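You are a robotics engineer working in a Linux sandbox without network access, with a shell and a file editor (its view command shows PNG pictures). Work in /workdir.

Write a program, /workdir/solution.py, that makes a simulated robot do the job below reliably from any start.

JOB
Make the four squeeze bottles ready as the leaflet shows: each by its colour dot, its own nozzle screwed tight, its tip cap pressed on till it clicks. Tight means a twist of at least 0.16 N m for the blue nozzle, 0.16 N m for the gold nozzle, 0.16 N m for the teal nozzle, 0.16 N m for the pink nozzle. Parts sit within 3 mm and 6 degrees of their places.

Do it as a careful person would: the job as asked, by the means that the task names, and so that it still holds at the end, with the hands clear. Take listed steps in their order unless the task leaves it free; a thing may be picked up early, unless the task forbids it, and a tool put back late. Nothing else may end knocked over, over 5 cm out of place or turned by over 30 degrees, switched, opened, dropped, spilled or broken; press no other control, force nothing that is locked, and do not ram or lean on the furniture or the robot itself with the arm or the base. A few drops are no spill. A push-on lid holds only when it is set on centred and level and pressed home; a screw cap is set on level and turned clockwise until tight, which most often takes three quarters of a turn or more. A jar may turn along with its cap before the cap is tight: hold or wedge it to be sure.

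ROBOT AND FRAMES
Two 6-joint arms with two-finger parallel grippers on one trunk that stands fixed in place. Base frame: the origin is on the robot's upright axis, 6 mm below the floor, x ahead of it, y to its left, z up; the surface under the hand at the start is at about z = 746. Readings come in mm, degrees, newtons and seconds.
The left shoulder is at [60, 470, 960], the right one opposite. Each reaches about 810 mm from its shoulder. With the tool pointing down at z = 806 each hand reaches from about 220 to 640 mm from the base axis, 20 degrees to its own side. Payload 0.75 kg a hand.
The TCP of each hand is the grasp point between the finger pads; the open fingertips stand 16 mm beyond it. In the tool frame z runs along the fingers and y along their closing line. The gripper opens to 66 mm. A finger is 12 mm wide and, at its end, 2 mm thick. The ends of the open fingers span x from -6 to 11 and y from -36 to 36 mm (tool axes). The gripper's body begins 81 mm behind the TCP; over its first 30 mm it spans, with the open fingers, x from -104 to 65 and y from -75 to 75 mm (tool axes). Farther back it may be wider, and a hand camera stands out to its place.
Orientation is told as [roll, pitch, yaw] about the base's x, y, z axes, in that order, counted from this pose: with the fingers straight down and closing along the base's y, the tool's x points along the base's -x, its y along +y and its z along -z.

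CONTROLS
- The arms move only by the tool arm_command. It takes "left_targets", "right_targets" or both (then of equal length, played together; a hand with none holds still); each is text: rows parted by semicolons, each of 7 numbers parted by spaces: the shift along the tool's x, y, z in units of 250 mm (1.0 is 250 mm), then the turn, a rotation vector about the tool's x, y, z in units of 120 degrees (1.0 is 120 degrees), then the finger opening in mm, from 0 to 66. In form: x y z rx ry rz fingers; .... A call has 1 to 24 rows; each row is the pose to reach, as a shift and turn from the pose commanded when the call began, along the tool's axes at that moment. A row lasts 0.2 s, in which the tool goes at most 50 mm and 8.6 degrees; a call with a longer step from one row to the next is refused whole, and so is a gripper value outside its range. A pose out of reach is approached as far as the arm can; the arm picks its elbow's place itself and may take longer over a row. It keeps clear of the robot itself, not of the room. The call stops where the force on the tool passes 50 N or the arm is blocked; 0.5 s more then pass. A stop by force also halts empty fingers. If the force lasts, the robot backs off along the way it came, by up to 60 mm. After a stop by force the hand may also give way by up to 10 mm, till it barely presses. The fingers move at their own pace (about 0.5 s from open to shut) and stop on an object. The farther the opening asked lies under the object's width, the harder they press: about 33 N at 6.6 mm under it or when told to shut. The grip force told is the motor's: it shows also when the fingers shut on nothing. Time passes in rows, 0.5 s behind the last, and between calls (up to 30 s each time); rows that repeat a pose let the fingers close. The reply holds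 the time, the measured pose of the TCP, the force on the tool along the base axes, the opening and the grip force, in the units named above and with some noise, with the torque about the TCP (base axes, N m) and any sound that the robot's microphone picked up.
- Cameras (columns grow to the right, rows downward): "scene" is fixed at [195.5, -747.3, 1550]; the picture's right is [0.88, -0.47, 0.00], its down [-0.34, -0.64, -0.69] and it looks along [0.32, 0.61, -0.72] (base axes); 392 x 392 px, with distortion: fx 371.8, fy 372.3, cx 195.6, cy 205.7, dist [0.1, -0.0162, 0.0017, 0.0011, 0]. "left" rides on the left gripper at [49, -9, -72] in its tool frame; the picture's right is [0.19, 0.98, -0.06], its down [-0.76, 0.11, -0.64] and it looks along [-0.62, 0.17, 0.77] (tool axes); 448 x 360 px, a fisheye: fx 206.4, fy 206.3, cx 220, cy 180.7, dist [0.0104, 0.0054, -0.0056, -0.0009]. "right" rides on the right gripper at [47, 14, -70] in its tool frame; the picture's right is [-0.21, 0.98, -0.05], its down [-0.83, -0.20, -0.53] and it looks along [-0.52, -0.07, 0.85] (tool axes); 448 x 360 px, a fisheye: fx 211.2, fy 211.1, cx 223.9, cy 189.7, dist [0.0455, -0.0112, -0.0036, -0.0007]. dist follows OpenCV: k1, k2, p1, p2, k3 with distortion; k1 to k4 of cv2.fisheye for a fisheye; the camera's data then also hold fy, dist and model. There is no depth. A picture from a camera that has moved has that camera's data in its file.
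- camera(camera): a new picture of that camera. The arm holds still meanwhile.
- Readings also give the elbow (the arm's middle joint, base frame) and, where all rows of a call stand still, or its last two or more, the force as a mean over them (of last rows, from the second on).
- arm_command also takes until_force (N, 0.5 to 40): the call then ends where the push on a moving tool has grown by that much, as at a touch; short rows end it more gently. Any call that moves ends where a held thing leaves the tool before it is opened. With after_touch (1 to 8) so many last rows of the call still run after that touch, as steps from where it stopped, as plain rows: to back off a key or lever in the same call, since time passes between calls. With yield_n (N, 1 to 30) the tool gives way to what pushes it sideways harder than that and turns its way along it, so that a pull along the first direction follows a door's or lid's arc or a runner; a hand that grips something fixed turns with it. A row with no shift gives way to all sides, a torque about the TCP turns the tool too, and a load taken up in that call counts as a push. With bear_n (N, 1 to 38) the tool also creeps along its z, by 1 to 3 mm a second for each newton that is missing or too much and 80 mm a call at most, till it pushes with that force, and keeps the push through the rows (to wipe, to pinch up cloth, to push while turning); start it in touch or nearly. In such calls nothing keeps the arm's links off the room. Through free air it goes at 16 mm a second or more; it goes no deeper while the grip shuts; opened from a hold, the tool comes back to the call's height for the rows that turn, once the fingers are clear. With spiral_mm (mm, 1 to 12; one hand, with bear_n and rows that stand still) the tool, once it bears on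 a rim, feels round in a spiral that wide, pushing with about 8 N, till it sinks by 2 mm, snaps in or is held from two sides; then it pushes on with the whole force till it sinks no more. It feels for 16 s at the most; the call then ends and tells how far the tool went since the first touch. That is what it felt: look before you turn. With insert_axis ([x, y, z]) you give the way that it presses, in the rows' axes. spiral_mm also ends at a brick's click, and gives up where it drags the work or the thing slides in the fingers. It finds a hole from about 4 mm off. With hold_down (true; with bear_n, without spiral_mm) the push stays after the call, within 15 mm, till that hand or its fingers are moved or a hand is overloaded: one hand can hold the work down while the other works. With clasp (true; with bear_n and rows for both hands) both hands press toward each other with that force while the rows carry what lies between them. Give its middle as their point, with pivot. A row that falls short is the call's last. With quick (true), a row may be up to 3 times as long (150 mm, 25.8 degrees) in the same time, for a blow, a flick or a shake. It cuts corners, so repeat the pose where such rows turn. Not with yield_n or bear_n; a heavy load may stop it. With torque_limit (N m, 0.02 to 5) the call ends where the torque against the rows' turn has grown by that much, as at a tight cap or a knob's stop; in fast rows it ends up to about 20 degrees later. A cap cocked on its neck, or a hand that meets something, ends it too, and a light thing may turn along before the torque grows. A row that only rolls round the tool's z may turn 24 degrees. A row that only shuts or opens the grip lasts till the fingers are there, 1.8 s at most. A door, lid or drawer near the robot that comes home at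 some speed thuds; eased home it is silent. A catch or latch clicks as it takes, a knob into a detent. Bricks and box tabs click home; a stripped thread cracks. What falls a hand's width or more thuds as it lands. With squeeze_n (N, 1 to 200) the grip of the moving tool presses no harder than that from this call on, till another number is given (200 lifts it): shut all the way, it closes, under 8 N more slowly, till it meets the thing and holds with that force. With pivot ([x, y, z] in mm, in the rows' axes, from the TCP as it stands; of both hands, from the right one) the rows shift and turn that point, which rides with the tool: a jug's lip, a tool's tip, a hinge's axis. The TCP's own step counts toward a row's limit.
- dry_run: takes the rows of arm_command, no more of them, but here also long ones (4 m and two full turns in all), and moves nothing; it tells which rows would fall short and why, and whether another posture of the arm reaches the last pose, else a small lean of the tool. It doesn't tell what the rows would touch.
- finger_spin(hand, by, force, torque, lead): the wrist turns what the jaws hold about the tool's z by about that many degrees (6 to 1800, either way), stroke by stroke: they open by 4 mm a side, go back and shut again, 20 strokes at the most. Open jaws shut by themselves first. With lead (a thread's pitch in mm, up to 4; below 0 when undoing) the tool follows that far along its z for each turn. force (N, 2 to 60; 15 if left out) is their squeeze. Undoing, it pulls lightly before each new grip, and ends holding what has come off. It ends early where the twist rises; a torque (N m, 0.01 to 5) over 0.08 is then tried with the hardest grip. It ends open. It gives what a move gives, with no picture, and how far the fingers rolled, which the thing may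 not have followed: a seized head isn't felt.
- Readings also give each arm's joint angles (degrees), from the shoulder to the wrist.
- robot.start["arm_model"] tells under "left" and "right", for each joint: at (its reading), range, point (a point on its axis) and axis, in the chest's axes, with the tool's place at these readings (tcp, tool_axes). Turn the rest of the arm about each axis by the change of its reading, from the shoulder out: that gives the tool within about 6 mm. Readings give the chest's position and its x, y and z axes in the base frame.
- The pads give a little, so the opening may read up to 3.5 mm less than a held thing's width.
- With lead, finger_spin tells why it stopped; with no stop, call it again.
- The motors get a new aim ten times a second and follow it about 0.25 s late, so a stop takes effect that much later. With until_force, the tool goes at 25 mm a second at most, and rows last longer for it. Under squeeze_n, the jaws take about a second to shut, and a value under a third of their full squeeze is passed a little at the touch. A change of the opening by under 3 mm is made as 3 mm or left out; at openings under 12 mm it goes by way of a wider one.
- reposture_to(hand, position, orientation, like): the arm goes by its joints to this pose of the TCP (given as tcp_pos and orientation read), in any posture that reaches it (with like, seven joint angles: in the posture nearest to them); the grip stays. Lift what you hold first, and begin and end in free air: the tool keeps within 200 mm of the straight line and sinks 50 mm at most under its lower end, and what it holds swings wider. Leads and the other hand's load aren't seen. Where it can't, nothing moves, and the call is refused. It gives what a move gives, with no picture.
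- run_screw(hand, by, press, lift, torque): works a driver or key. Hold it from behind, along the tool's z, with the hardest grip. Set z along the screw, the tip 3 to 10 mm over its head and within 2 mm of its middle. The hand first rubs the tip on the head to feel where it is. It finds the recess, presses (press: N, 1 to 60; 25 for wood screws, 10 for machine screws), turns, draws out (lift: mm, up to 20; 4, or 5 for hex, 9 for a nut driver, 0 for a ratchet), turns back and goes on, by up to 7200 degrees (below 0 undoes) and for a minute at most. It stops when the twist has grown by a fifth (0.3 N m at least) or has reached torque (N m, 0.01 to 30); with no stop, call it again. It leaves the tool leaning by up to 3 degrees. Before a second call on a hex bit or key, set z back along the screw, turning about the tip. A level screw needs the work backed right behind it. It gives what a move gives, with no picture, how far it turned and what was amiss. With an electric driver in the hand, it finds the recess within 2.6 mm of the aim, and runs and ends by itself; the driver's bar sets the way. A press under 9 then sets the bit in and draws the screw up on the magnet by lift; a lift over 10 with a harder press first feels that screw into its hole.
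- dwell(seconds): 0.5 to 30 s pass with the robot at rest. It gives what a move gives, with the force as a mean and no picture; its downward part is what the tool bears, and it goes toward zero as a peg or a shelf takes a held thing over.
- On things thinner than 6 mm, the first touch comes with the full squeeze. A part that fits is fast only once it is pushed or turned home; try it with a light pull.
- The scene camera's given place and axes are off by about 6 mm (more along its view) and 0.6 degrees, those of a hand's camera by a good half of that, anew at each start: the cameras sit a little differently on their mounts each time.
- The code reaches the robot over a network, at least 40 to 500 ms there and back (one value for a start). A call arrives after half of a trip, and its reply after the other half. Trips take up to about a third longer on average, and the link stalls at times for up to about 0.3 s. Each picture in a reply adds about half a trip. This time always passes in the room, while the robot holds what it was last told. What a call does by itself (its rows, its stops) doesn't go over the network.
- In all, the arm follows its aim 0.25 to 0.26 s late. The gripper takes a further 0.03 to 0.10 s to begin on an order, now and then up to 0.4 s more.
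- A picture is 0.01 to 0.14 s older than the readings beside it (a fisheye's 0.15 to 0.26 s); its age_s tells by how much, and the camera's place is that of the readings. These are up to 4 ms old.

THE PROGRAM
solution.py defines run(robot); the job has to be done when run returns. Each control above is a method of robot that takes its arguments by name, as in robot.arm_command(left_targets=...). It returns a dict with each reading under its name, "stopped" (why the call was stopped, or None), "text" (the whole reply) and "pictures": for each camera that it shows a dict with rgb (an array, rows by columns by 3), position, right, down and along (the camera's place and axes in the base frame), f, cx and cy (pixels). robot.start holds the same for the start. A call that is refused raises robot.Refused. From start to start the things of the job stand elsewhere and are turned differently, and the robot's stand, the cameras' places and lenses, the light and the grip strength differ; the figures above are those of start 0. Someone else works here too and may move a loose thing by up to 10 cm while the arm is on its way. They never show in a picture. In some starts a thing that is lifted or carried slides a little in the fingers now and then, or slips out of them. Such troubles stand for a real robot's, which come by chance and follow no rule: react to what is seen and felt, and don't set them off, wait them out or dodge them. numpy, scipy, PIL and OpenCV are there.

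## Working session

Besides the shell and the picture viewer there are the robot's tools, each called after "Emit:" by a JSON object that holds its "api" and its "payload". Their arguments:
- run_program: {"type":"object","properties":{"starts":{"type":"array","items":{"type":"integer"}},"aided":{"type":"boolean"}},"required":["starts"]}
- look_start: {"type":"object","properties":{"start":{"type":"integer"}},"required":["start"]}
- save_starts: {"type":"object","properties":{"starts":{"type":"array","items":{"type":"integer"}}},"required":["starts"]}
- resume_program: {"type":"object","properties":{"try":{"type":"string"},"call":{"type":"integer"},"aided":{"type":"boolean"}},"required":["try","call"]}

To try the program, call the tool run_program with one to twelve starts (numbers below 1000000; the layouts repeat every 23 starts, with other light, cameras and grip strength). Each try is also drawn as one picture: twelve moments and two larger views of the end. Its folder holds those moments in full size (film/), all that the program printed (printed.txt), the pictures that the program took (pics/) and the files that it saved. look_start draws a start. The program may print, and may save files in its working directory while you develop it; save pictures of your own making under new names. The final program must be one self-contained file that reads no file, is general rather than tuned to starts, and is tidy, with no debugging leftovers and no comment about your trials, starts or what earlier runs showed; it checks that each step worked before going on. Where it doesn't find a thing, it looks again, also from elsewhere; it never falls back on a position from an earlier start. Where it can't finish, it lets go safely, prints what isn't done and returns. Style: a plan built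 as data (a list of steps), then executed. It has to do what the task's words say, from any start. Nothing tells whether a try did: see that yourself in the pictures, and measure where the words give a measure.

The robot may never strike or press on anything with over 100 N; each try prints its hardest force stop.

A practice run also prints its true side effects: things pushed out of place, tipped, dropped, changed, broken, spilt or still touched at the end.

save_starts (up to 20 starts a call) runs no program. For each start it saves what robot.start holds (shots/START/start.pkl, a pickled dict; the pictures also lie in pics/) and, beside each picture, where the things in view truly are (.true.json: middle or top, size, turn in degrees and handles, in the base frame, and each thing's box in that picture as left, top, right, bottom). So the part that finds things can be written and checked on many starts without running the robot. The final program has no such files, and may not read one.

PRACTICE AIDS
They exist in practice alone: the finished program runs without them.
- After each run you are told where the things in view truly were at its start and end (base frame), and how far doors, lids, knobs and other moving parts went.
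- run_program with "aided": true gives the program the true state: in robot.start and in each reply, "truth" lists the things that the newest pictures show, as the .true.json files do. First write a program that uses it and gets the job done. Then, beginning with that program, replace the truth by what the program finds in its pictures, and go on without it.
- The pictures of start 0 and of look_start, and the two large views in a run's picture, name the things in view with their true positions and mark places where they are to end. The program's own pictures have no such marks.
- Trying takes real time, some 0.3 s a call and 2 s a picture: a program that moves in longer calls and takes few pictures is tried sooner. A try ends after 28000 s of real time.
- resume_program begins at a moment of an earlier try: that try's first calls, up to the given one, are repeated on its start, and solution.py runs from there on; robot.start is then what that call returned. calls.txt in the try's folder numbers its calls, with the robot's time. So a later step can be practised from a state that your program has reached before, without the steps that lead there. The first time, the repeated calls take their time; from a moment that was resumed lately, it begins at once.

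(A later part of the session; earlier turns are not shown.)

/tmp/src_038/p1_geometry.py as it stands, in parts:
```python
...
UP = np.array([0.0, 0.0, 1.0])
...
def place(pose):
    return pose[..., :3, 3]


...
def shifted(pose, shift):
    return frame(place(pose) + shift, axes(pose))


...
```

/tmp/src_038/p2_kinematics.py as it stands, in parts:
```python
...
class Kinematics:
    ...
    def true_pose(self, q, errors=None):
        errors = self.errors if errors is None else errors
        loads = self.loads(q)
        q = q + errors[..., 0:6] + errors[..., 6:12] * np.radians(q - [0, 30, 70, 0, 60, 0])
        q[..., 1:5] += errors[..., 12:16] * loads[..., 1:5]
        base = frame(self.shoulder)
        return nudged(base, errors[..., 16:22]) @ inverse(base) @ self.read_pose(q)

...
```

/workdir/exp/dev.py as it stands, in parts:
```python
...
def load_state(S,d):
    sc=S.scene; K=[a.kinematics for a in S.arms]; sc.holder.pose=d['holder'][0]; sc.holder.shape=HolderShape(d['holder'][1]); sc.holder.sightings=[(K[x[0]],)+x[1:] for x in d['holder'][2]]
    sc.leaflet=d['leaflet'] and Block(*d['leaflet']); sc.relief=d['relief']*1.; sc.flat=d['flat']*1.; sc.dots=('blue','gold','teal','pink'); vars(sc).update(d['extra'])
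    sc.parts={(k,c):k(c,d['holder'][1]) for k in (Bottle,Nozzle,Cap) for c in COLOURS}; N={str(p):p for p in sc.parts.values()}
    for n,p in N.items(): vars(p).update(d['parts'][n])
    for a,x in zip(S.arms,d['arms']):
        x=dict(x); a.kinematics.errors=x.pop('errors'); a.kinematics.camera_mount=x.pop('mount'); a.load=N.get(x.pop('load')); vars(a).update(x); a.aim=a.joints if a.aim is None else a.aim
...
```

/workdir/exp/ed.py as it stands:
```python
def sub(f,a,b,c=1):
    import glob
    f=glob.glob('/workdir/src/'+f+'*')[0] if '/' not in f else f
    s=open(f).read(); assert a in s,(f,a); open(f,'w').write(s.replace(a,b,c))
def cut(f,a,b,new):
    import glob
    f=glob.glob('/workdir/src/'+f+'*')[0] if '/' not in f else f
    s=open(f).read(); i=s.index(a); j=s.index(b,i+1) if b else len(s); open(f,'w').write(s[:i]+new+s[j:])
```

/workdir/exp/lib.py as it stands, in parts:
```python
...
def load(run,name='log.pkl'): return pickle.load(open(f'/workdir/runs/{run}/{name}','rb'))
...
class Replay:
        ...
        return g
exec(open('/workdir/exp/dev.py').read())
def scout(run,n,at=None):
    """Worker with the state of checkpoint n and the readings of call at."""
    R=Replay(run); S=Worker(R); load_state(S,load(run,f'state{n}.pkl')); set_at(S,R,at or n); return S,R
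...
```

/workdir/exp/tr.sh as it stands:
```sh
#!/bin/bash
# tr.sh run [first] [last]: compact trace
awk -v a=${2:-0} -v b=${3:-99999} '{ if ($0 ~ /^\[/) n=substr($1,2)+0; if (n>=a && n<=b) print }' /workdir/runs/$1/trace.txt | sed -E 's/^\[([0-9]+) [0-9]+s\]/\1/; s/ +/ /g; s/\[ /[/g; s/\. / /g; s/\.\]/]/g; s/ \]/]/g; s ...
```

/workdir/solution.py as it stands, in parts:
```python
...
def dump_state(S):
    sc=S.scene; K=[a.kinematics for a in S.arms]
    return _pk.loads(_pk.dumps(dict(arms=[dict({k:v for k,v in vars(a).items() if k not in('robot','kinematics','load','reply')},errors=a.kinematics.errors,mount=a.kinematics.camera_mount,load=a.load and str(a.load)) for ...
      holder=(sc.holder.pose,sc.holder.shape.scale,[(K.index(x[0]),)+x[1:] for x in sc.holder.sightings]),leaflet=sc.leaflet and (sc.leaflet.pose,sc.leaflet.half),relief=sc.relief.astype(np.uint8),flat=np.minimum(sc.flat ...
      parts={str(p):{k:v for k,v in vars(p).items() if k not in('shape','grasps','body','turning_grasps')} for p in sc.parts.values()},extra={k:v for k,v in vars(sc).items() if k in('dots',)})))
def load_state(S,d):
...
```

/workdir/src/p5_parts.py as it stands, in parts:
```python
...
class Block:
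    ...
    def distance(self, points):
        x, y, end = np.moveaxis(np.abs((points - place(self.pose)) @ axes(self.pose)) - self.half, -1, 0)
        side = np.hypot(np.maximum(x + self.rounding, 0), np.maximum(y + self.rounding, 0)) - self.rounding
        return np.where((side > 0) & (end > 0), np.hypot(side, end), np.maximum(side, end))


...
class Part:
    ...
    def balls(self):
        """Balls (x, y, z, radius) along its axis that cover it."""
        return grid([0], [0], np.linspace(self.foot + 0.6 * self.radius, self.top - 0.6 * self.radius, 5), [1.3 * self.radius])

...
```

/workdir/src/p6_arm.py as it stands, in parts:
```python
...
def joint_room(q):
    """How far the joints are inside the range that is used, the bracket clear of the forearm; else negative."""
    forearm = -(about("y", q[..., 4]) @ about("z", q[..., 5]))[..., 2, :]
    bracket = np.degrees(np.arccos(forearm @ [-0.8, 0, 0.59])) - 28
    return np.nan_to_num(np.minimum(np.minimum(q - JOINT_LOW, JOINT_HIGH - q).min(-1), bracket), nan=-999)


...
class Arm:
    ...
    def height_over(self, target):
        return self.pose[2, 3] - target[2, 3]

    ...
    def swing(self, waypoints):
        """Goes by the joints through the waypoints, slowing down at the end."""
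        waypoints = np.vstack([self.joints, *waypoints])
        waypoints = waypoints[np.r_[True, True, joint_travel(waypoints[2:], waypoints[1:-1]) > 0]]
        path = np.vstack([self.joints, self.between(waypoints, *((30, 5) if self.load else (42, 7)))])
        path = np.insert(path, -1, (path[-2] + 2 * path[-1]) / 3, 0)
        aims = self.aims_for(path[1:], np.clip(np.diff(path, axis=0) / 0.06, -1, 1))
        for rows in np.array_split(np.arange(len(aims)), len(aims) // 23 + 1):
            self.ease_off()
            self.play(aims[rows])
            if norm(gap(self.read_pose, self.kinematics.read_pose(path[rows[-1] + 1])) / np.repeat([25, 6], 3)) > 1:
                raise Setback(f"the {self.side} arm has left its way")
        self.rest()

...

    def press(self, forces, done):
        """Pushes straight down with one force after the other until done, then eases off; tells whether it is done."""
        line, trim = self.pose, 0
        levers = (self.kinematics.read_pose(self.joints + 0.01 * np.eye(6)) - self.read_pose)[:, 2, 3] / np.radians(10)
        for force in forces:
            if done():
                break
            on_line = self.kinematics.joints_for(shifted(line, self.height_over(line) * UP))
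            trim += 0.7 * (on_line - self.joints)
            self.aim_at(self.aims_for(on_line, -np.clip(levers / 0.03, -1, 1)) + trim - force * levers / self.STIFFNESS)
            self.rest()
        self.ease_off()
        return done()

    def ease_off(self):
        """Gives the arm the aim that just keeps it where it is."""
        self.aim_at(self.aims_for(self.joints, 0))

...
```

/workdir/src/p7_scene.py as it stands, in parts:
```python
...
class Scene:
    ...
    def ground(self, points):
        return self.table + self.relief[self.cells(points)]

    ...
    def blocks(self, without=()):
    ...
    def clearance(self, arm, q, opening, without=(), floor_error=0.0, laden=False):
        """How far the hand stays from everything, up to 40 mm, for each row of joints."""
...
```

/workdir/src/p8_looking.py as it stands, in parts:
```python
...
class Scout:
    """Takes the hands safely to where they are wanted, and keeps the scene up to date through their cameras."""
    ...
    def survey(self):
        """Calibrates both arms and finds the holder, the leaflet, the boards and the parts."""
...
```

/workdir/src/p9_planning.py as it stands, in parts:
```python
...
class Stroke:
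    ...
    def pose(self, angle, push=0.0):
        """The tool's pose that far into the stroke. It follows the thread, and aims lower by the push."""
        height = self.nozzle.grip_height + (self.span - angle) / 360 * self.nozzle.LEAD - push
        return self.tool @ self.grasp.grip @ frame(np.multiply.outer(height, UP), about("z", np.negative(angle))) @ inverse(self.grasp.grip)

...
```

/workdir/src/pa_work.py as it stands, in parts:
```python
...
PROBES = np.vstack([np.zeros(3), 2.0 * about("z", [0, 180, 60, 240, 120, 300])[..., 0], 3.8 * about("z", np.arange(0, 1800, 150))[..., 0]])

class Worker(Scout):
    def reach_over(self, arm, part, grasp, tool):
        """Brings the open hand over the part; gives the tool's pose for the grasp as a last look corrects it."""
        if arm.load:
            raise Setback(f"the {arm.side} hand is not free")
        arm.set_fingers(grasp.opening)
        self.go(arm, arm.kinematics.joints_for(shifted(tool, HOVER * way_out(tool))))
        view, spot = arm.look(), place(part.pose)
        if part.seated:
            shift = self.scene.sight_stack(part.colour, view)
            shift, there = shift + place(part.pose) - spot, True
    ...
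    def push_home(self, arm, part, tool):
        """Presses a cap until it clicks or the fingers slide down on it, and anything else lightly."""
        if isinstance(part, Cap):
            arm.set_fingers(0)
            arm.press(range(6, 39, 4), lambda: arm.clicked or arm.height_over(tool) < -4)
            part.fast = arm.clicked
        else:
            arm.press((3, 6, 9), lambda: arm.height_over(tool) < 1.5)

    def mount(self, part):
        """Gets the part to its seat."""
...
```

```bash
cd /workdir && sed -i "s/'body','turning_grasps')/'body','turning_grasps','pressing_grasps')/; s/if k in('dots',)/if k in('dots','sides')/" exp/dev.py && cat runs/043_start13/trace.txt && cat runs/043_start13/calls.txt && exp/tr.sh 043_start0 | cut -c1-200 | head -60
```

```text
Setback: there is no clear way for the left arm
Setback: there is no clear way for the left arm
Setback: there is no clear way for the left arm
Setback: there is no clear way for the left arm
Not done: the whole job
1 0.8 s reposture_to
2 2.9 s arm_command
3 4.1 s dwell
225 survey -> (('blue', 'gold', 'teal', 'pink'), ['[-4 1 1] l0/0', '[-4 2 -1] l0/0', '[-3 1 0] l0/0', '[-4 2 0] l0/0', '[5 0 -6] l90/90', '[4 -1 -4] l90/90', '[2 -2 -3] l90/90', '[4 0 -3] l0/0', '[0 -
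225 mount pink bottle
237 inspect -> [-5 1 1] l0/0
237 pick_up L pink bottle pitch10/w39 [561 188 827] t9
244 fit reach_over q0.73/145 [0.6 1 -0.2 0.4 -0.6 -0.1]
253 close_on -> w-0.9 [-0.7 -0.1 0.3 -0.1 -0.2 -0.1]
256 fit check_grip q0.60/118 [0.4 0.3 -0.1 0.4 0.6 0.1]
256 check_grip -> ('[-4 2 1] l1/0', ([5.8, 0.3, 30]))
256 put_down L [324 0 817] t10
260 fit check_grip q0.68/119 [0 -0.2 -0.3 0.1 0.3 0.2]
260 check_grip -> ('[-2 -1 1] l1/0', ([5.7, 0.2, 30.3]))
268 lower -> 3.05 [0.5 -0.8 3 -0.2 -0.1 -0.1]
272 fit release q0.70/136 [0 -0.2 -0.2 0.7 0.5 0.2]
272 fit release q0.23/135 [4.3 3.1 0 1.3 -3.2 1.2]
272 fit release q0.27/132 [-4.6 -3.1 -0.1 -0.7 3.8 -0.6]
291 inspect -> [-2 -1 0] l0/0
291 pick_up R pink bottle pitch40/w39 [325 -1 818] t40
298 fit reach_over q0.71/144 [-0.2 -0.4 0.1 -1.1 -0.4 -0.6]
303 close_on -> w-0.7 [0 -0.2 -0.8 -0.1 0.1 -0.2]
306 fit check_grip q0.62/126 [-0.2 0 1.3 -1.3 -0.9 0.2]
306 check_grip -> ('[-2 -1 1] l2/1', ([18 , 0.2, 22]))
306 set_in_place R [682 -237 827] t41
314 fit check_grip q0.63/126 [-0.2 0 -0.2 0.5 0.8 -0.2]
314 check_grip -> ('[1 1 2] l1/1', ([18.3, 0.2, 22]))
314 fit fit_holder q0.78/32 [0.3 -0.2 0.1 0 0 0.2]
330 lower -> 2.53 [-0.2 0.2 2.5 -0.1 0 0.1]
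337 press -> 0 
340 fit release q0.39/140 [-0.2 -0.7 0.1 0.6 2.7 -3.8]
340 fit release q0.18/136 [1.3 3.1 0.5 -0.8 1.1 0.4]
340 fit release q0.16/136 [1.4 1.5 1.6 4 -2.5 -1.7]
352 fit fit_holder q0.62/321 [-0.6 -0.1 1.2 0 -0.2 -0.5]
352 fit review q0.66/212 [-0.9 0 2.6 0 0 -1.5]
352 review -> 1 ('[0 1 -1] l0/0', False, 0, ([0., 0., 0]))
352 mount teal bottle
Setback: there is no clear way for the left arm
357 recover
357 find_holder
377 fit fit_holder q0.77/1032 [0.5 -0.4 -0.2 0.1 0 0]
377 mount teal bottle
Setback: there is no clear way for the left arm
380 recover
380 find_holder
400 fit fit_holder q0.77/1031 [0 0.2 -0.2 0.1 -0.1 0]
400 mount teal bottle
Setback: there is no clear way for the left arm
403 recover
403 find_holder
423 fit fit_holder q0.76/1027 [-0.1 0.1 -0.3 0.1 0 0]
423 mount gold bottle
438 inspect -> [-3 2 0] l0/0
438 pick_up L gold bottle pitch50/w39 [622 42 827] t50
445 fit reach_over q0.56/104 [0.6 0.8 0.3 0.2 0.8 0.2]
452 close_on -> w-0.9 [-0.2 0 -1.1 0.1 0.1 -0.3]
455 fit check_grip q0.61/130 [0.6 -0.1 0.9 0.4 -0.6 -0.8]
455 check_grip -> ('[-3 1 2] l1/1', ([21 , 0.2, 19.2]))
455 put_down L [325 1 815] t49
461 fit check_grip q0.58/125 [0 -0.1 -0.1 0.4 0.1 -0.1]
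461 check_grip -> ('[-2 -1 2] l1/1', ([21 , 0.2, 19.4]))
467 lower -> 4.3 [0.7 -0.7 4.3 -0.4 -0.1 0.1]
471 fit release q0.55/130 [0.4 0.3 -0.4 1.3 -1.2 2.8]
```

```bash
cd /workdir && grep -c REFUSED runs/043_*/trace.txt; grep -h REFUSED runs/043_*/trace.txt | cut -d' ' -f2- | sed -E 's/[0-9.]+/N/g' | sort | uniq -c | sort -rn | head; for s in 9 14 17 7; do echo == $s; exp/tr.sh 043_start$s | grep -B12 -A22 " click " | cut -c1-160 | grep -v "fit release"; done
```

```text
runs/043_start0/trace.txt:0
runs/043_start1/trace.txt:0
runs/043_start12/trace.txt:0
runs/043_start13/trace.txt:0
runs/043_start14/trace.txt:0
runs/043_start17/trace.txt:0
runs/043_start18/trace.txt:0
runs/043_start22/trace.txt:0
runs/043_start4/trace.txt:0
runs/043_start7/trace.txt:0
runs/043_start8/trace.txt:0
runs/043_start9/trace.txt:0
== 9
2423 set_in_place R [584 -8 888] t50
2431 fit check_grip q0.72/23 [0 0.1 -0.1 -0.1 0.1 0]
2431 check_grip -> ('[-2 -2 1] l0/0', ([1.7, 0.2, 12.2]))
2431 fit fit_holder q0.76/276 [-0.8 -1.2 0.5 -0.2 -0.1 -0.3]
2431 fit fit_stack q0.69/85 [0 0.6 0.7]
2445 lower -> 1.49 [0.1 -0.1 1.5 0 -0.1 0]
2460 fit fit_holder q0.71/679 [0.3 1.4 1.1 -0.2 -0.1 0.1]
2460 fit review q0.76/84 [-0.6 -0.3 2.4 0 0 -0.1]
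2460 review -> 1 ('[-1 -1 -2] l0/0', False, 0, ([0., 0., 0]))
2460 click pink tip cap
2467 fit fit_holder q0.73/387 [-0.2 -1.1 0.8 -0.2 -0.1 -0.1]
2467 fit fit_stack q0.66/59 [0.6 1.2 1.6]
2479 lower -> 2.64 [0.3 0.8 2.6 0.1 -0.1 0.2]
2499 press -> 0 
2512 fit fit_holder q0.70/726 [0.1 0.7 0.9 -0.2 0 0.2]
2512 fit review q0.74/84 [0 0.1 2.6 0 0 -0.1]
2512 review -> 1 ('[-1 0 -2] l0/0', False, 0, ([0., 0., 0]))
Setback: the pink tip cap has not clicked
[Traceback (most recent call last):
[File "solution.py", line 2103, in run
[with contextlib.redirect_stdout(out): _run(robot)
[~~~~^^^^^^^
[File "solution.py", line 1993, in run
[carry_out(robot, worker, stage)
[~~~~~~~~~^^^^^^^^^^^^^^^^^^^^^^
[File "solution.py", line 1985, in carry_out
[any(attempt(robot, worker.recover) for _ in range(ATTEMPTS))
[~~~^^^^^^^^^^^^^^^^^^^^^^^^^^^^^^^^^^^^^^^^^^^^^^^^^^^^^^^^^
[File "solution.py", line 1985, in <genexpr>
[any(attempt(robot, worker.recover) for _ in range(ATTEMPTS))
[~~~~~~~^^^^^^^^^^^^^^^^^^^^^^^
[File "solution.py", line 2090, in attempt
== 14
2118 set_in_place R [599 -105 879] t50
2126 fit check_grip q0.73/22 [0 0 0 0 0.1 0]
2126 check_grip -> ('[0 1 0] l0/0', ([1.3, 0.2, 12.9]))
2126 fit fit_holder q0.67/125 [1 0.6 0.7 0.1 0 -0.1]
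2126 fit fit_stack q0.69/106 [0.3 -0.1 0.5]
2140 lower -> 1.48 [0.4 -0.4 1.5 -0.2 0 -0.2]
2155 fit fit_holder q0.70/475 [0.3 -0.2 1.2 0 0 -0.2]
2155 fit review q0.83/75 [0.1 -0.1 1.7]
2155 review -> 1 ('[-1 0 -2] l0/0', False, 0, ([0., 0., 0]))
2155 click blue tip cap
2162 fit fit_holder q0.67/120 [-0.3 0.3 0.5 -0.1 0 -0.5]
2162 fit fit_stack q0.66/101 [0.1 0.2 0.3]
2174 lower -> 3.5 [0.7 0.3 3.5 0.3 -0.1 -0.2]
2194 press -> 0 
2207 fit fit_holder q0.66/686 [-0.3 -0.7 1.1 -0.1 0.2 0.7]
2207 fit review q0.91/64 [0.8 0.5 1.9]
2207 review -> 1 ('[-1 1 -2] l0/0', False, 0, ([0., 0., 0]))
Setback: the blue tip cap has not clicked
[Traceback (most recent call last):
[File "solution.py", line 2103, in run
[with contextlib.redirect_stdout(out): _run(robot)
[~~~~^^^^^^^
[File "solution.py", line 1993, in run
[carry_out(robot, worker, stage)
[~~~~~~~~~^^^^^^^^^^^^^^^^^^^^^^
[File "solution.py", line 1985, in carry_out
[any(attempt(robot, worker.recover) for _ in range(ATTEMPTS))
[~~~^^^^^^^^^^^^^^^^^^^^^^^^^^^^^^^^^^^^^^^^^^^^^^^^^^^^^^^^^
[File "solution.py", line 1985, in <genexpr>
[any(attempt(robot, worker.recover) for _ in range(ATTEMPTS))
[~~~~~~~^^^^^^^^^^^^^^^^^^^^^^^
[File "solution.py", line 2090, in attempt
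== 17
1829 set_in_place R [585 -47 883] t49
1837 fit check_grip q0.74/23 [0 0 0 -0.1 0.1 0]
1837 check_grip -> ('[-1 1 0] l0/2', ([2 , 0.2, 12.8]))
1837 fit fit_holder q0.65/173 [-1.1 0.8 0.8 0.2 0.1 -0.2]
1837 fit fit_stack q0.63/107 [0.3 -0.2 0.4]
1851 lower -> 1.86 [0.6 -0.1 1.9 0 -0.3 0]
1866 fit fit_holder q0.62/498 [1.2 -0.4 0.9 0.1 0 -0.1]
1866 fit review q0.82/75 [-0.2 -0.2 1.6]
1866 review -> 1 ('[0 0 -2] l0/0', False, 0, ([0., 0., 0]))
1866 click pink tip cap
1873 fit fit_holder q0.62/148 [-0.7 -0.2 1 0.1 0.1 0.1]
1873 fit fit_stack q0.62/111 [1 0.3 1]
1883 lower -> 2.28 [0.1 0.5 2.3 0 -0.1 0.1]
1903 press -> 0 
1916 fit fit_holder q0.68/620 [1.2 -0.8 1.3 0 0.1 0]
1916 fit review q0.82/85 [0 1 1.6 0 0 -0.1]
1916 review -> 1 ('[0 0 -2] l0/0', False, 0, ([0., 0., 0]))
Setback: the pink tip cap has not clicked
[Traceback (most recent call last):
[File "solution.py", line 2103, in run
[with contextlib.redirect_stdout(out): _run(robot)
[~~~~^^^^^^^
[File "solution.py", line 1993, in run
[carry_out(robot, worker, stage)
[~~~~~~~~~^^^^^^^^^^^^^^^^^^^^^^
[File "solution.py", line 1985, in carry_out
[any(attempt(robot, worker.recover) for _ in range(ATTEMPTS))
[~~~^^^^^^^^^^^^^^^^^^^^^^^^^^^^^^^^^^^^^^^^^^^^^^^^^^^^^^^^^
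[File "solution.py", line 1985, in <genexpr>
[any(attempt(robot, worker.recover) for _ in range(ATTEMPTS))
[~~~~~~~^^^^^^^^^^^^^^^^^^^^^^^
[File "solution.py", line 2090, in attempt
== 7
1684 set_in_place R [592 -140 883] t49
1692 fit check_grip q0.69/21 [-0.1 0.1 -0.1 -0.1 0 0]
1692 check_grip -> ('[1 -1 0] l0/0', ([1.9, 0.2, 13.3]))
1692 fit fit_holder q0.59/120 [0.1 0.4 1 0 0 -0.3]
1692 fit fit_stack q0.63/91 [0.3 0.4 0.6]
1704 lower -> 1.22 [-0.1 0.4 1.2 0 -0.1 0]
1719 fit fit_holder q0.62/509 [1 -0.1 1.3 0 0 0.4]
1719 fit review q0.77/80 [-0.8 0.1 1.8]
1719 review -> 1 ('[0 -1 -2] l0/0', False, 0, ([0., 0., 0]))
1719 click pink tip cap
1724 fit fit_holder q0.65/105 [-0.8 0.9 0.3 0 0 -0.6]
1724 fit fit_stack q0.68/90 [0.1 0.1 0.1]
1736 lower -> 2.72 [0.7 -0.1 2.7 -0.1 -0.3 -0.1]
1738 HEARD snap [-1.6, -1.8, 8.0]
1740 press -> 1 snap
1753 fit fit_holder q0.72/659 [0.6 -1.6 1.2 0 0.1 0.5]
1753 fit review q0.90/80 [-0.3 0.1 1 0 0 0.1]
1753 review -> 1 ('[0 -1 -1] l0/0', True, 0, ([0., 0., 0]))
[Traceback (most recent call last):
[File "solution.py", line 2103, in run
[with contextlib.redirect_stdout(out): _run(robot)
[~~~~^^^^^^^
[File "solution.py", line 1993, in run
[carry_out(robot, worker, stage)
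[~~~~~~~~~^^^^^^^^^^^^^^^^^^^^^^
[File "solution.py", line 1983, in carry_out
[step.done = all(attempt(robot, action, worker, step.part) for action in step.actions)
[~~~^^^^^^^^^^^^^^^^^^^^^^^^^^^^^^^^^^^^^^^^^^^^^^^^^^^^^^^^^^^^^^^^^^^^^^
[File "solution.py", line 1983, in <genexpr>
[step.done = all(attempt(robot, action, worker, step.part) for action in step.actions)
[~~~~~~~^^^^^^^^^^^^^^^^^^^^^^^^^^^^^^^^^^
[File "solution.py", line 2090, in attempt
```

```bash
cd /workdir && cat exp/mv.py; python3 exp/mv.py 043_start9 2470 2500; python3 exp/mv.py 043_start17 1876 1904; for s in 8 12; do exp/tr.sh 043_start$s | grep -A9 " click " | cut -c1-160 | grep -v "fit release"; done
```

```text
from lib import *
run,a,b=sys.argv[1],int(sys.argv[2]),int(sys.argv[3])
for n,k,kw,r in load(run,'moves.pkl'):
    if a<=n<=b:
        h='left' if 'left_targets' in kw or kw.get('hand')=='left' else 'right'; rows=kw.get(h+'_targets','').split(';')
        print(n,h[0],k[:5],len(rows),rows[-1].split()[-1][:4] if rows[0] else '',{x:y for x,y in kw.items() if x in('squeeze_n','torque_limit')} or '',np.round(r[h+'_tcp_pos'],1),np.round(r[h+'_orientation']),'F',np.round(r[h+'_contact_force']),'M',r[h+'_ft_torque'],'w',r[h+'_grip_width'],r[h+'_finger_force'],r['stopped'] or '',r.get('heard') or '')
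2470 r repos 1   [578.1  -5.1 909.9] [ -6. -49.  67.] F [-3. -1.  2.] M [-0.04, -0.08, -0.01] w 0.0 23.8  
2471 r dwell 1   [578.1  -5.1 909.9] [ -6. -49.  67.] F [-2. -1.  3.] M [-0.03, -0.09, -0.01] w 0.0 23.7  
2472 r repos 1   [577.2  -5.4 909.7] [ -6. -49.  67.] F [-3. -2. -4.] M [0.12, -0.12, -0.11] w 0.0 23.7  
2473 r dwell 1   [577.2  -5.3 910. ] [ -6. -49.  67.] F [-3. -2. -5.] M [0.11, -0.14, -0.12] w 0.0 23.6  
2474 r repos 1   [578.6  -5.5 907.9] [ -6. -49.  67.] F [3. 1. 4.] M [-0.14, 0.16, 0.14] w 0.0 23.4  
2475 r dwell 1   [578.3  -5.2 905.2] [ -6. -49.  67.] F [-1. -0.  3.] M [-0.03, -0.11, -0.01] w 0.0 23.6  
2476 r repos 1   [578.1  -4.8 904.5] [ -6. -49.  67.] F [2. 2. 4.] M [-0.11, 0.12, 0.11] w 0.0 23.3  
2477 r dwell 1   [578.1  -4.8 904.5] [ -6. -49.  67.] F [2. 1. 3.] M [-0.14, 0.09, 0.15] w 0.0 23.8  
2478 r repos 1   [578.4  -4.5 903.2] [ -6. -49.  67.] F [2. 1. 5.] M [-0.16, 0.18, 0.16] w 0.0 24.0  
2479 r dwell 1   [578.5  -4.5 903.2] [ -6. -49.  67.] F [2. 0. 4.] M [-0.18, 0.16, 0.13] w 0.0 24.0  
2480 r arm_c 2 0.00 {'squeeze_n': 200} [578.5  -4.5 903.2] [ -6. -49.  67.] F [1. 3. 4.] M [-0.13, 0.15, 0.14] w 0.0 23.9  
2481 r repos 1   [577.3  -4.3 902.4] [ -5. -49.  67.] F [-4. -3. 11.] M [0.14, -0.27, -0.13] w 0.0 23.2  
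2482 r dwell 1   [577.2  -4.3 902.4] [ -5. -49.  67.] F [-4. -2. 11.] M [0.18, -0.23, -0.1] w 0.0 23.7  
2483 r repos 1   [577.2  -4.6 902.3] [ -6. -49.  67.] F [-3. -2. 15.] M [0.21, -0.02, -0.07] w 0.0 23.7  
2484 r dwell 1   [577.2  -4.6 902.3] [ -6. -49.  67.] F [-2. -2. 15.] M [0.26, -0.04, -0.09] w 0.0 23.2  
2485 r repos 1   [578.5  -4.7 902.2] [ -6. -49.  67.] F [ 8.  5. 18.] M [0.09, 0.14, 0.14] w 0.0 23.6  
2486 r dwell 1   [578.6  -5.  902. ] [ -6. -49.  67.] F [-4. -4. 17.] M [0.31, -0.17, -0.14] w 0.0 23.8  
2487 r repos 1   [577.6  -4.9 901.7] [ -6. -49.  68.] F [-2. -2. 22.] M [0.15, -0.25, -0.09] w 0.0 23.5  
2488 r dwell 1   [577.6  -4.9 901.7] [ -6. -49.  68.] F [-1. -1. 22.] M [0.16, -0.24, -0.15] w 0.0 24.3  
2489 r repos 1   [577.6  -5.1 901.6] [ -5. -49.  67.] F [-4. -2. 25.] M [0.25, -0.26, -0.12] w 0.0 23.7  
2490 r dwell 1   [577.6  -5.1 901.6] [ -5. -49.  67.] F [-4. -3. 24.] M [0.24, -0.21, -0.12] w 0.0 24.2  
2491 r repos 1   [577.4  -5.1 901.5] [ -6. -49.  67.] F [-4. -4. 29.] M [0.34, -0.26, -0.18] w 0.0 23.7  
2492 r dwell 1   [577.4  -5.1 901.4] [ -6. -49.  67.] F [-4. -2. 28.] M [0.3, -0.17, -0.12] w 0.0 24.0  
2493 r repos 1   [577.4  -5.1 901.4] [ -6. -49.  68.] F [-5. -3. 32.] M [0.27, -0.29, -0.1] w 0.0 23.7  
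2494 r dwell 1   [577.4  -5.1 901.4] [ -6. -49.  67.] F [-6. -4. 34.] M [0.23, -0.26, -0.07] w 0.0 23.4  
2495 r repos 1   [577.2  -5.  901.4] [ -6. -49.  68.] F [ 4.  2. 35.] M [0.09, -0.02, 0.07] w 0.0 23.8  
2496 r dwell 1   [577.2  -5.2 901.3] [ -6. -49.  68.] F [-1. -2. 36.] M [0.3, 0.08, 0.0] w 0.0 23.8  
2497 r repos 1   [577.6  -5.4 901.3] [ -5. -49.  67.] F [-0. -2. 40.] M [0.28, 0.27, 0.16] w 0.0 23.8  
2498 r dwell 1   [577.5  -5.3 901.3] [ -5. -49.  67.] F [-0. -0. 40.] M [0.23, 0.22, 0.13] w 0.0 23.5  
2499 r repos 1   [577.   -4.6 902.9] [ -5. -49.  67.] F [-5. -4. -1.] M [0.16, -0.16, -0.12] w 0.0 23.8  
2500 r repos 1   [578.3  -4.5 949.4] [ -5. -49.  66.] F [ 0. -1. -5.] M [0.15, -0.1, -0.11] w 0.0 24.2  
1876 r repos 1   [598.4 -58.6 914.5] [  7. -40.  30.] F [14.  9. -2.] M [-0.04, 0.11, -0.02] w 0.0 25.5  
1877 r dwell 1   [598.4 -58.6 915. ] [  7. -40.  30.] F [14.  9. -3.] M [-0.05, 0.05, 0.02] w 0.0 26.0  
1878 r repos 1   [598.1 -58.8 910. ] [  7. -40.  31.] F [3. 1. 4.] M [-0.2, 0.12, 0.04] w 0.0 25.1  
1879 r dwell 1   [598.  -58.7 909. ] [  7. -40.  31.] F [ 2. -0.  4.] M [-0.18, 0.17, 0.04] w 0.0 25.6  
1880 r repos 1   [597.7 -58.9 906.3] [  7. -40.  31.] F [1. 2. 4.] M [-0.16, 0.21, 0.0] w 0.0 24.8  
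1881 r dwell 1   [597.7 -59.  906.3] [  7. -40.  31.] F [2. 2. 4.] M [-0.17, 0.15, 0.0] w 0.0 25.6  
1882 r repos 1   [598.4 -58.4 905.7] [  7. -40.  31.] F [-2. -0.  4.] M [-0.19, 0.16, 0.05] w 0.0 25.1  
1883 r dwell 1   [598.4 -58.4 905.7] [  7. -40.  31.] F [-1.  0.  5.] M [-0.19, 0.17, 0.0] w 0.0 25.4  
1884 r arm_c 2 0.00 {'squeeze_n': 200} [598.4 -58.4 905.7] [  7. -40.  31.] F [-2. -0.  4.] M [-0.19, 0.19, 0.0] w 0.0 25.2  
1885 r repos 1   [598.1 -58.7 905. ] [  7. -40.  31.] F [-2. -2. 11.] M [0.18, -0.18, 0.0] w 0.0 25.5  
1886 r dwell 1   [598.1 -58.7 905. ] [  7. -40.  31.] F [ 2.  2. 12.] M [0.1, -0.06, 0.04] w 0.0 25.8  
1887 r repos 1   [598.  -58.7 904.8] [  7. -40.  31.] F [ 8.  6. 17.] M [-0.04, 0.1, 0.04] w 0.0 25.3  
1888 r dwell 1   [598.  -58.7 904.8] [  7. -40.  31.] F [ 9.  6. 17.] M [-0.08, 0.12, 0.0] w 0.0 24.6  
1889 r repos 1   [597.2 -59.7 904.1] [  7. -40.  31.] F [-5. -5. 20.] M [0.15, -0.2, 0.0] w 0.0 25.4  
1890 r dwell 1   [597.2 -59.7 904.1] [  7. -40.  31.] F [-6. -4. 19.] M [0.1, -0.21, -0.01] w 0.0 25.5  
1891 r repos 1   [596.8 -59.  904. ] [  7. -40.  31.] F [-3. -2. 21.] M [0.02, -0.27, 0.03] w 0.0 25.2  
1892 r dwell 1   [597.2 -59.7 904. ] [  7. -40.  31.] F [-2. -0. 22.] M [0.07, -0.08, -0.01] w 0.0 25.4  
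1893 r repos 1   [596.9 -59.2 903.8] [  7. -40.  31.] F [-8. -6. 26.] M [0.07, -0.25, -0.04] w 0.0 25.5  
1894 r dwell 1   [597.2 -59.5 903.8] [  7. -40.  31.] F [ 2.  1. 28.] M [-0.06, 0.04, 0.03] w 0.0 25.0  
1895 r repos 1   [597.2 -59.6 903.7] [  7. -40.  31.] F [-7. -5. 27.] M [0.09, -0.23, 0.02] w 0.0 25.5  
1896 r dwell 1   [597.2 -59.6 903.7] [  7. -40.  31.] F [-6. -4. 28.] M [0.1, -0.15, 0.0] w 0.0 25.3  
1897 r repos 1   [597.5 -59.1 903.7] [  7. -40.  31.] F [-8. -5. 32.] M [0.02, -0.31, 0.03] w 0.0 25.2  
1898 r dwell 1   [597.5 -59.1 903.7] [  7. -40.  31.] F [-9. -6. 32.] M [0.08, -0.32, -0.04] w 0.0 25.4  
1899 r repos 1   [597.6 -59.2 903.6] [  7. -40.  31.] F [ 2.  1. 39.] M [-0.18, 0.2, 0.06] w 0.0 24.7  
1900 r dwell 1   [597.6 -59.2 903.6] [  7. -40.  31.] F [ 1.  1. 38.] M [-0.16, 0.18, 0.03] w 0.0 24.3  
1901 r repos 1   [597.1 -58.6 903.6] [  7. -40.  31.] F [-1. -2. 40.] M [-0.21, 0.0, 0.05] w 0.0 25.2  
1902 r dwell 1   [597.1 -58.6 903.6] [  7. -40.  31.] F [-2. -1. 40.] M [-0.25, 0.03, 0.05] w 0.0 25.9  
1903 r repos 1   [597.9 -58.3 905.5] [  7. -40.  31.] F [-1. -1.  0.] M [0.05, -0.08, -0.03] w 0.0 25.0  
1904 r repos 1   [597.3 -57.  952.5] [  7. -40.  31.] F [ 0.  1. -5.] M [0.13, -0.15, -0.04] w 0.0 25.8  
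1677 click teal tip cap
1682 fit fit_holder q0.67/337 [-0.4 -0.1 0.9 -0.1 0.1 0.2]
1682 fit fit_stack q0.62/112 [0.4 0.3 0.5]
1694 lower -> 3.58 [1.1 0.8 3.6 0.3 -0.6 0.2]
1698 HEARD snap [4.8, 6.9, 16.3]
1700 press -> 1 snap
1711 fit fit_holder q0.69/731 [0.4 -0.4 1.1 -0.1 0.2 -0.2]
1711 fit review q0.84/84 [0 0.6 1.2]
1711 review -> 1 ('[0 0 -1] l0/0', True, 0, ([0., 0., 0]))
[Traceback (most recent call last):
2247 click gold tip cap
2254 fit fit_holder q0.63/228 [0.3 0.1 1 -0.1 0 -0.3]
2254 fit fit_stack q0.62/68 [0.7 0.4 0.8]
2264 lower -> 3.11 [1.3 0.4 3.1 0.3 -0.7 -0.1]
2266 HEARD snap [2.7, 2.3, 9.5]
2268 press -> 1 snap
2281 fit fit_holder q0.65/701 [0.4 -0.5 1.5 -0.1 0.1 0.2]
2281 fit review q0.84/75 [-0.2 -0.3 1.8]
2281 review -> 1 ('[-1 0 -1] l0/0', True, 0, ([0., 0., 0]))
[Traceback (most recent call last):
```

```bash
cd /workdir && cat > exp/cr.py <<'EOF'
import pickle,sys,numpy as np
np.set_printoptions(precision=1,suppress=True)
run,a,b,c=sys.argv[1],int(sys.argv[2]),int(sys.argv[3]),sys.argv[4]; top=sys.argv[5] if len(sys.argv)>5 else 'tip cap'; low={'tip cap':'nozzle','nozzle':'squeeze bottle'}[top]; last=None
for n,k,kw,r in pickle.load(open(f'/workdir/runs/{run}/moves.pkl','rb')):
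    if k!='dwell': h='left' if 'left_targets' in kw or kw.get('hand')=='left' else 'right'
    t=r['tr']
    if a<=n<=b and f'{c} {top}' in t and f'{c} {low}' in t:
        u,v=np.array(t[f'{c} {top}']),np.array(t[f'{c} {low}']); s=(tuple((u-v)[:3].round(1)),u[3],v[3])
        if s!=last: print(n,(u-v)[:3],'tilt',u[3],v[3],'F',r[h+'_contact_force'][2],'w',r[h+'_grip_width'],r.get('heard') or '')
        last=s
EOF
python3 exp/cr.py 043_start9 2438 2502 pink; echo; python3 exp/cr.py 043_start17 1846 1905 pink; echo;  python3 exp/cr.py 043_start14 2136 2196 blue; echo; python3 exp/cr.py 043_start8 1655 1702 teal;  echo; python3 exp/cr.py 043_start12 2225 2270 gold
```

```text
2438 [ 1.  1. 31.] tilt 1.0 0.0 F 4.7 w 12.3 
2439 [ 0.  0. 29.] tilt 1.0 0.0 F 2.2 w 12.3 
2440 [ 0.  1. 25.] tilt 1.0 0.0 F 3.0 w 12.3 
2442 [ 0.  0. 22.] tilt 1.0 0.0 F 2.7 w 12.3 
2444 [ 0.  0. 21.] tilt 1.0 0.0 F 3.5 w 12.3 
2446 [ 0.  0. 21.] tilt 0.0 0.0 F 3.1 w 17.3 
2481 [-1.  0. 21.] tilt 1.0 0.0 F 10.7 w 0.0 
2482 [ 0.  0. 21.] tilt 1.0 0.0 F 10.6 w 0.0 
2483 [ 0.  0. 20.] tilt 1.0 0.0 F 15.3 w 0.0 
2484 [ 0.  0. 20.] tilt 2.0 0.0 F 15.3 w 0.0 
2485 [ 0.  0. 20.] tilt 1.0 0.0 F 18.1 w 0.0 
2486 [ 0.  0. 20.] tilt 2.0 0.0 F 17.4 w 0.0 
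2487 [-1.  0. 20.] tilt 5.0 0.0 F 21.9 w 0.0 
2488 [ 0.  0. 20.] tilt 5.0 0.0 F 22.0 w 0.0 
2489 [-1.  0. 20.] tilt 6.0 0.0 F 24.8 w 0.0 
2497 [-1. -1. 20.] tilt 6.0 0.0 F 39.6 w 0.0 
2498 [-1.  0. 20.] tilt 6.0 0.0 F 39.7 w 0.0 
2499 [ 0.  0. 21.] tilt 0.0 0.0 F -0.8 w 0.0 

1846 [ 0.  1. 24.] tilt 1.0 0.0 F 2.7 w 12.2 
1848 [ 0.  0. 20.] tilt 1.0 0.0 F 4.3 w 12.2 
1852 [ 0.  0. 20.] tilt 0.0 0.0 F 3.0 w 17.1 
1885 [ 0.  0. 20.] tilt 1.0 0.0 F 10.9 w 0.0 
1889 [ 0.  0. 20.] tilt 6.0 0.0 F 19.9 w 0.0 
1891 [-1.  0. 20.] tilt 7.0 0.0 F 21.3 w 0.0 
1893 [-1.  0. 19.] tilt 7.0 0.0 F 26.4 w 0.0 
1895 [ 0.  0. 19.] tilt 7.0 0.0 F 27.2 w 0.0 
1897 [ 0.  0. 19.] tilt 6.0 0.0 F 32.4 w 0.0 
1901 [-1.  1. 19.] tilt 7.0 0.0 F 39.7 w 0.0 
1903 [ 0.  1. 20.] tilt 2.0 0.0 F 0.1 w 0.0 
1904 [ 0.  1. 20.] tilt 0.0 0.0 F -4.7 w 0.0 

2136 [ 1.  0. 25.] tilt 0.0 0.0 F 3.2 w 12.2 
2137 [ 0.  0. 21.] tilt 0.0 0.0 F 3.0 w 12.2 
2139 [ 1.  0. 21.] tilt 0.0 0.0 F 3.7 w 12.2 
2141 [ 0.  0. 21.] tilt 0.0 0.0 F 2.9 w 17.2 
2176 [ 0.  0. 21.] tilt 1.0 0.0 F 10.1 w 0.0 
2178 [-1. -1. 20.] tilt 5.0 0.0 F 14.6 w 0.0 
2179 [-1. -1. 20.] tilt 6.0 0.0 F 14.4 w 0.0 
2180 [ 0. -1. 20.] tilt 4.0 0.0 F 18.9 w 0.0 
2182 [ 0.  0. 20.] tilt 4.0 0.0 F 21.3 w 0.0 
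2184 [-1. -1. 20.] tilt 7.0 0.0 F 26.8 w 0.0 
2186 [-1.  0. 20.] tilt 7.0 0.0 F 28.4 w 0.0 
2188 [ 0.  0. 20.] tilt 6.0 0.0 F 31.5 w 0.0 
2189 [ 0.  0. 20.] tilt 7.0 0.0 F 31.1 w 0.0 
2190 [-1.  0. 20.] tilt 7.0 0.0 F 35.3 w 0.0 
2194 [ 0.  0. 21.] tilt 2.0 0.0 F 2.5 w 0.0 
2195 [ 0.  0. 21.] tilt 0.0 0.0 F -4.3 w 0.0 

1655 [ 0.  0. 29.] tilt 0.0 0.0 F 3.4 w 12.0 
1656 [ 1.  0. 28.] tilt 0.0 0.0 F 5.0 w 12.0 
1657 [ 1. -1. 24.] tilt 1.0 0.0 F 3.8 w 12.0 
1658 [ 1.  0. 24.] tilt 0.0 0.0 F 3.3 w 12.0 
1659 [ 1.  0. 20.] tilt 0.0 0.0 F 5.4 w 12.0 
1663 [ 0.  0. 20.] tilt 0.0 0.0 F -0.2 w 17.1 
1691 [ 1.  0. 20.] tilt 1.0 0.0 F 1.9 w 0.0 
1692 [ 1.  0. 20.] tilt 0.0 0.0 F 1.6 w 0.0 
1693 [ 0.  1. 20.] tilt 1.0 1.0 F 8.1 w 0.0 
1694 [ 1.  1. 20.] tilt 1.0 1.0 F 8.0 w 0.0 
1696 [ 1.  0. 20.] tilt 1.0 0.0 F 11.6 w 0.0 
1698 [ 0.  0. 19.] tilt 2.0 0.0 F 16.3 w 0.0 snap
1700 [ 0.  0. 19.] tilt 1.0 1.0 F -0.6 w 0.0 
1701 [ 0.  0. 19.] tilt 0.0 0.0 F -4.4 w 0.0 

2225 [ 0.  1. 31.] tilt 0.0 0.0 F 3.5 w 11.9 
2227 [-1.  0. 27.] tilt 0.0 0.0 F 2.9 w 11.9 
2229 [ 1.  0. 25.] tilt 1.0 0.0 F 2.4 w 11.9 
2231 [ 0.  0. 20.] tilt 0.0 0.0 F 4.4 w 11.9 
2233 [ 0.  0. 20.] tilt 1.0 0.0 F 2.7 w 11.9 
2235 [ 0.  1. 20.] tilt 0.0 0.0 F 0.0 w 16.9 
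2261 [ 0.  1. 20.] tilt 3.0 0.0 F 3.0 w 0.0 
2262 [ 1.  1. 20.] tilt 4.0 0.0 F 4.1 w 0.0 
2263 [ 1.  1. 19.] tilt 2.0 0.0 F 7.9 w 0.0 
2264 [ 1.  1. 19.] tilt 5.0 0.0 F 5.7 w 0.0 
2265 [ 0.  0. 19.] tilt 1.0 0.0 F 7.4 w 0.0 
2266 [ 0.  0. 18.] tilt 0.0 0.0 F 9.5 w 0.0 snap
```

```bash
cd /workdir && cat > /tmp/e.py <<'EOF'
exec(open('/workdir/exp/ed.py').read())
sub('p6','''    def press(self, forces, done):
        """Pushes straight down with one force after the other until done, then eases off; tells whether it is done."""''','''    def press(self, pushes, done):
        """Pushes down, with one force and sideways shift after the other, until done; then eases off."""''')
sub('p6','for force in forces:','for force, shift in pushes:')
sub('p6','shifted(line, self.height_over(line) * UP))','shifted(line, self.height_over(line) * UP + shift))')
sub('p6','''        self.ease_off()
        return done()
''','''        self.ease_off()
''')
sub('pa','''

class Worker(Scout):''','''
# A cap clicks only while it is level, so the hardest push also rocks it.
LIGHT_PUSHES = [(force, 0) for force in (3, 6, 9)]
CAP_PUSHES = [(force, 0) for force in range(6, 35, 4)] + [(36, shift) for shift in PROBES[6::-1]]


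class Worker(Scout):''')
sub('pa','arm.press(range(6, 39, 4),','arm.press(CAP_PUSHES,')
sub('pa','arm.press((3, 6, 9),','arm.press(LIGHT_PUSHES,')
EOF
python3 /tmp/e.py; cat > exp/rt.py <<'EOF'
# why a route fails: rt.py run [state call]
exec(open('/workdir/exp/lib.py').read())
def explain(S,arm,goal):
    start=arm.joints; sc=S.scene
    print(arm.side,'start',start,place(arm.pose),'goal',goal,place(arm.kinematics.true_pose(goal)),'room',joint_room(start),joint_room(goal))
    for q in (start,goal):
        c,r=arm.balls(q[None],arm.opening); print('  clear',sc.clearance(arm,q[None],arm.opening,laden=True),'ground',(c[0,:,2]-r-sc.ground(c[0])).min().round(),[(i,place(b.pose).round(),(b.distance(c[0])-r).min().round()) for i,b in enumerate(sc.blocks()) if (b.distance(c[0])-r).min()<10])
    path=np.linspace(start,goal,15); print(sc.clearance(arm,path,arm.opening,laden=True).round(),joint_room(path).round())
    for o in S.arms: print(o.side,place(o.pose))
    print('leaflet',sc.leaflet and (place(sc.leaflet.pose),sc.leaflet.half),sc.sides)
_r=Scout.route
def r2(S,arm,goal):
    try: return _r(S,arm,goal)
    except Setback: explain(S,arm,goal); raise SystemExit
Scout.route=r2
run=sys.argv[1]
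if len(sys.argv)>2:
    n=int(sys.argv[2]); S,R=scout(run,n); R.n=n; p=[p for p in S.scene.parts.values() if str(p)==sys.argv[3]][0]; S.mount(p)
else: Worker(Replay(run)).survey()
EOF
cd exp; python3 rt.py 043_start13; python3 rt.py 043_start0 352 "teal bottle"; cd ..; exp/tr.sh 043_start1 | grep -B3 Setback | cut -c1-150 | head -30
```

```text
left start [ 24.06   5.45 105.03   0.09  71.68  24.12] [389.9 617.5 948.7] goal [-16.42  -9.77 130.72 -74.06  15.94  84.1 ] [ 450.  300. 1000.] room 50.320222855262955 3.944776103433984
  clear [-27.] ground 75.0 [(1, array([ 880.,  850., 1000.]), np.float64(-27.0))]
  clear [40.] ground 129.0 []
[-27. -27. -27. -27. -27. -27. -25.  -6.  -6.  -4.   5.  19.  34.  40.  40.] [50. 54. 52. 48. 44. 40. 36. 32. 28. 24. 20. 16. 12.  8.  4.]
left [389.9 617.5 948.7]
right [ 330.8 -470.1 1021.9]
leaflet None [-450.  450.]
right start [  3.61  40.86  84.62  86.21  48.73 157.71] [ 630.34 -274.38  879.71] goal [  0.   -16.22 114.83   0.    81.39   0.  ] [ 336.38 -474.68 1020.27] room 10.285831474757828 40.6055082534003
  clear [-29.07] ground 92.0 [(29, array([ 880., -850., 1000.]), np.float64(-29.0))]
  clear [30.29] ground 256.0 []
[-29. -30. -33. -35. -29. -32. -30. -21. -22. -22. -22. -18.  -6.  11.  30.] [10. 22. 33. 39. 43. 48. 51. 53. 55. 52. 50. 48. 45. 43. 41.]
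left [ 329.51  473.13 1022.41]
right [ 630.34 -274.38  879.71]
leaflet (array([ 929.46, -154.66,  852.04]), array([ 60.  , 241.83, 156.41])) [-450.  450.]
1356 check_grip -> ('[5 3 2] l0/4', ([-1.9, 1.2, 13.8]))
1356 fit fit_stack q0.29/101 [0.5 0.2 1]
1356 fit fit_stack q0.42/101 [0.5 -0.8 0.2]
Setback: the teal nozzle does not go in
--
1901 fit review q0.68/122 [-0.4 0.1 1 0 0 0.1]
1901 review -> 1 ('[1 0 0] l0/0', np.True_, 626, ([0., 0., 0]))
1901 mount blue nozzle
Setback: there is no clear way for the right arm
--
1904 find_holder
1920 fit fit_holder q0.62/2132 [0 1.9 1.7 0.2 -0.2 0.1]
1920 mount blue nozzle
Setback: there is no clear way for the right arm
--
1925 find_holder
1941 fit fit_holder q0.63/2132 [-0.3 -0.1 1.5 0.1 -0.1 0]
1941 mount blue nozzle
Setback: there is no clear way for the right arm
--
1946 find_holder
1962 fit fit_holder q0.62/2127 [0.3 0 1.7 0.2 -0.1 0]
1962 mount blue nozzle
Setback: there is no clear way for the right arm
--
1967 find_holder
1983 fit fit_holder q0.62/2131 [-0.4 0 1.5 0.2 -0.1 0]
1983 mount blue nozzle
Setback: there is no clear way for the right arm
--
```

```bash
cd /workdir && python3 - <<'EOF'
exec(open('/workdir/exp/ed.py').read())
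sub('/workdir/exp/dev.py','''    for a,x in zip(S.arms,d['arms']):''','''    ys=[p.pose[1,3] for p in N.values() if p.pose is not None and p.pose[0,3]>350]
    if 'sides' not in d['extra']: sc.sides=np.array([min(-450,min(ys)-130),max(450,max(ys)+130)])
    for a,x in zip(S.arms,d['arms']):''')
EOF
cd exp;  python3 rt.py 043_start0 352 "teal bottle";  python3 rt.py 043_start1 1901 "blue nozzle"; python3 - <<'EOF'
import json
for s in (0,1,22,4):
  for t in json.load(open([f for f in __import__('glob').glob(f'/workdir/shots/{s}/pics/*scene*.true.json')][0])):
    if 'leaflet' in t['name']: print(s,t)
EOF
```

```text
left start [  0.3  -16.71 114.92  -0.    81.19   0.4 ] [ 329.51  473.13 1022.41] goal [-15.72  30.52  79.38 -14.96  35.5  -65.6 ] [631.87 283.19 925.08] room 40.814315329144904 23.497193325290915
  clear [31.83] ground 260.0 []
  clear [23.8] ground 140.0 []
[ 32.  12.  -8. -26. -27. -27. -27. -27. -25. -21. -13.  -5.   4.  14.  24.] [41. 44. 47. 51. 54. 53. 50. 46. 43. 40. 37. 33. 30. 27. 23.]
left [ 329.51  473.13 1022.41]
right [ 336.03 -475.14 1022.59]
leaflet (array([ 929.46, -154.66,  852.04]), array([ 60.  , 241.83, 156.41])) [-683.09  450.  ]
right start [  0.15 -16.45 114.73  -0.    81.22   0.05] [ 329.73 -468.33 1021.02] goal [14.52 50.44 66.29 17.8  30.26 61.45] [ 678.03 -273.94  809.65] room 40.7774540085975 17.561539961260408
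  clear [34.07] ground 257.0 []
  clear [33.05] ground 36.0 []
[ 34.   7. -20. -27. -27. -27. -25. -22. -16.  -9.  -1.   7.  15.  24.  33.] [41. 44. 48. 52. 55. 51. 47. 44. 40. 36. 33. 29. 26. 22. 18.]
left [ 321.24  465.09 1024.1 ]
right [ 329.73 -468.33 1021.02]
leaflet (array([835.19, 196.3 , 865.97]), array([ 60.  , 241.06, 165.95])) [-450  450]Traceback (most recent call last):
  File "<stdin>", line 4, in <module>
TypeError: string indices must be integers, not 'str'
```

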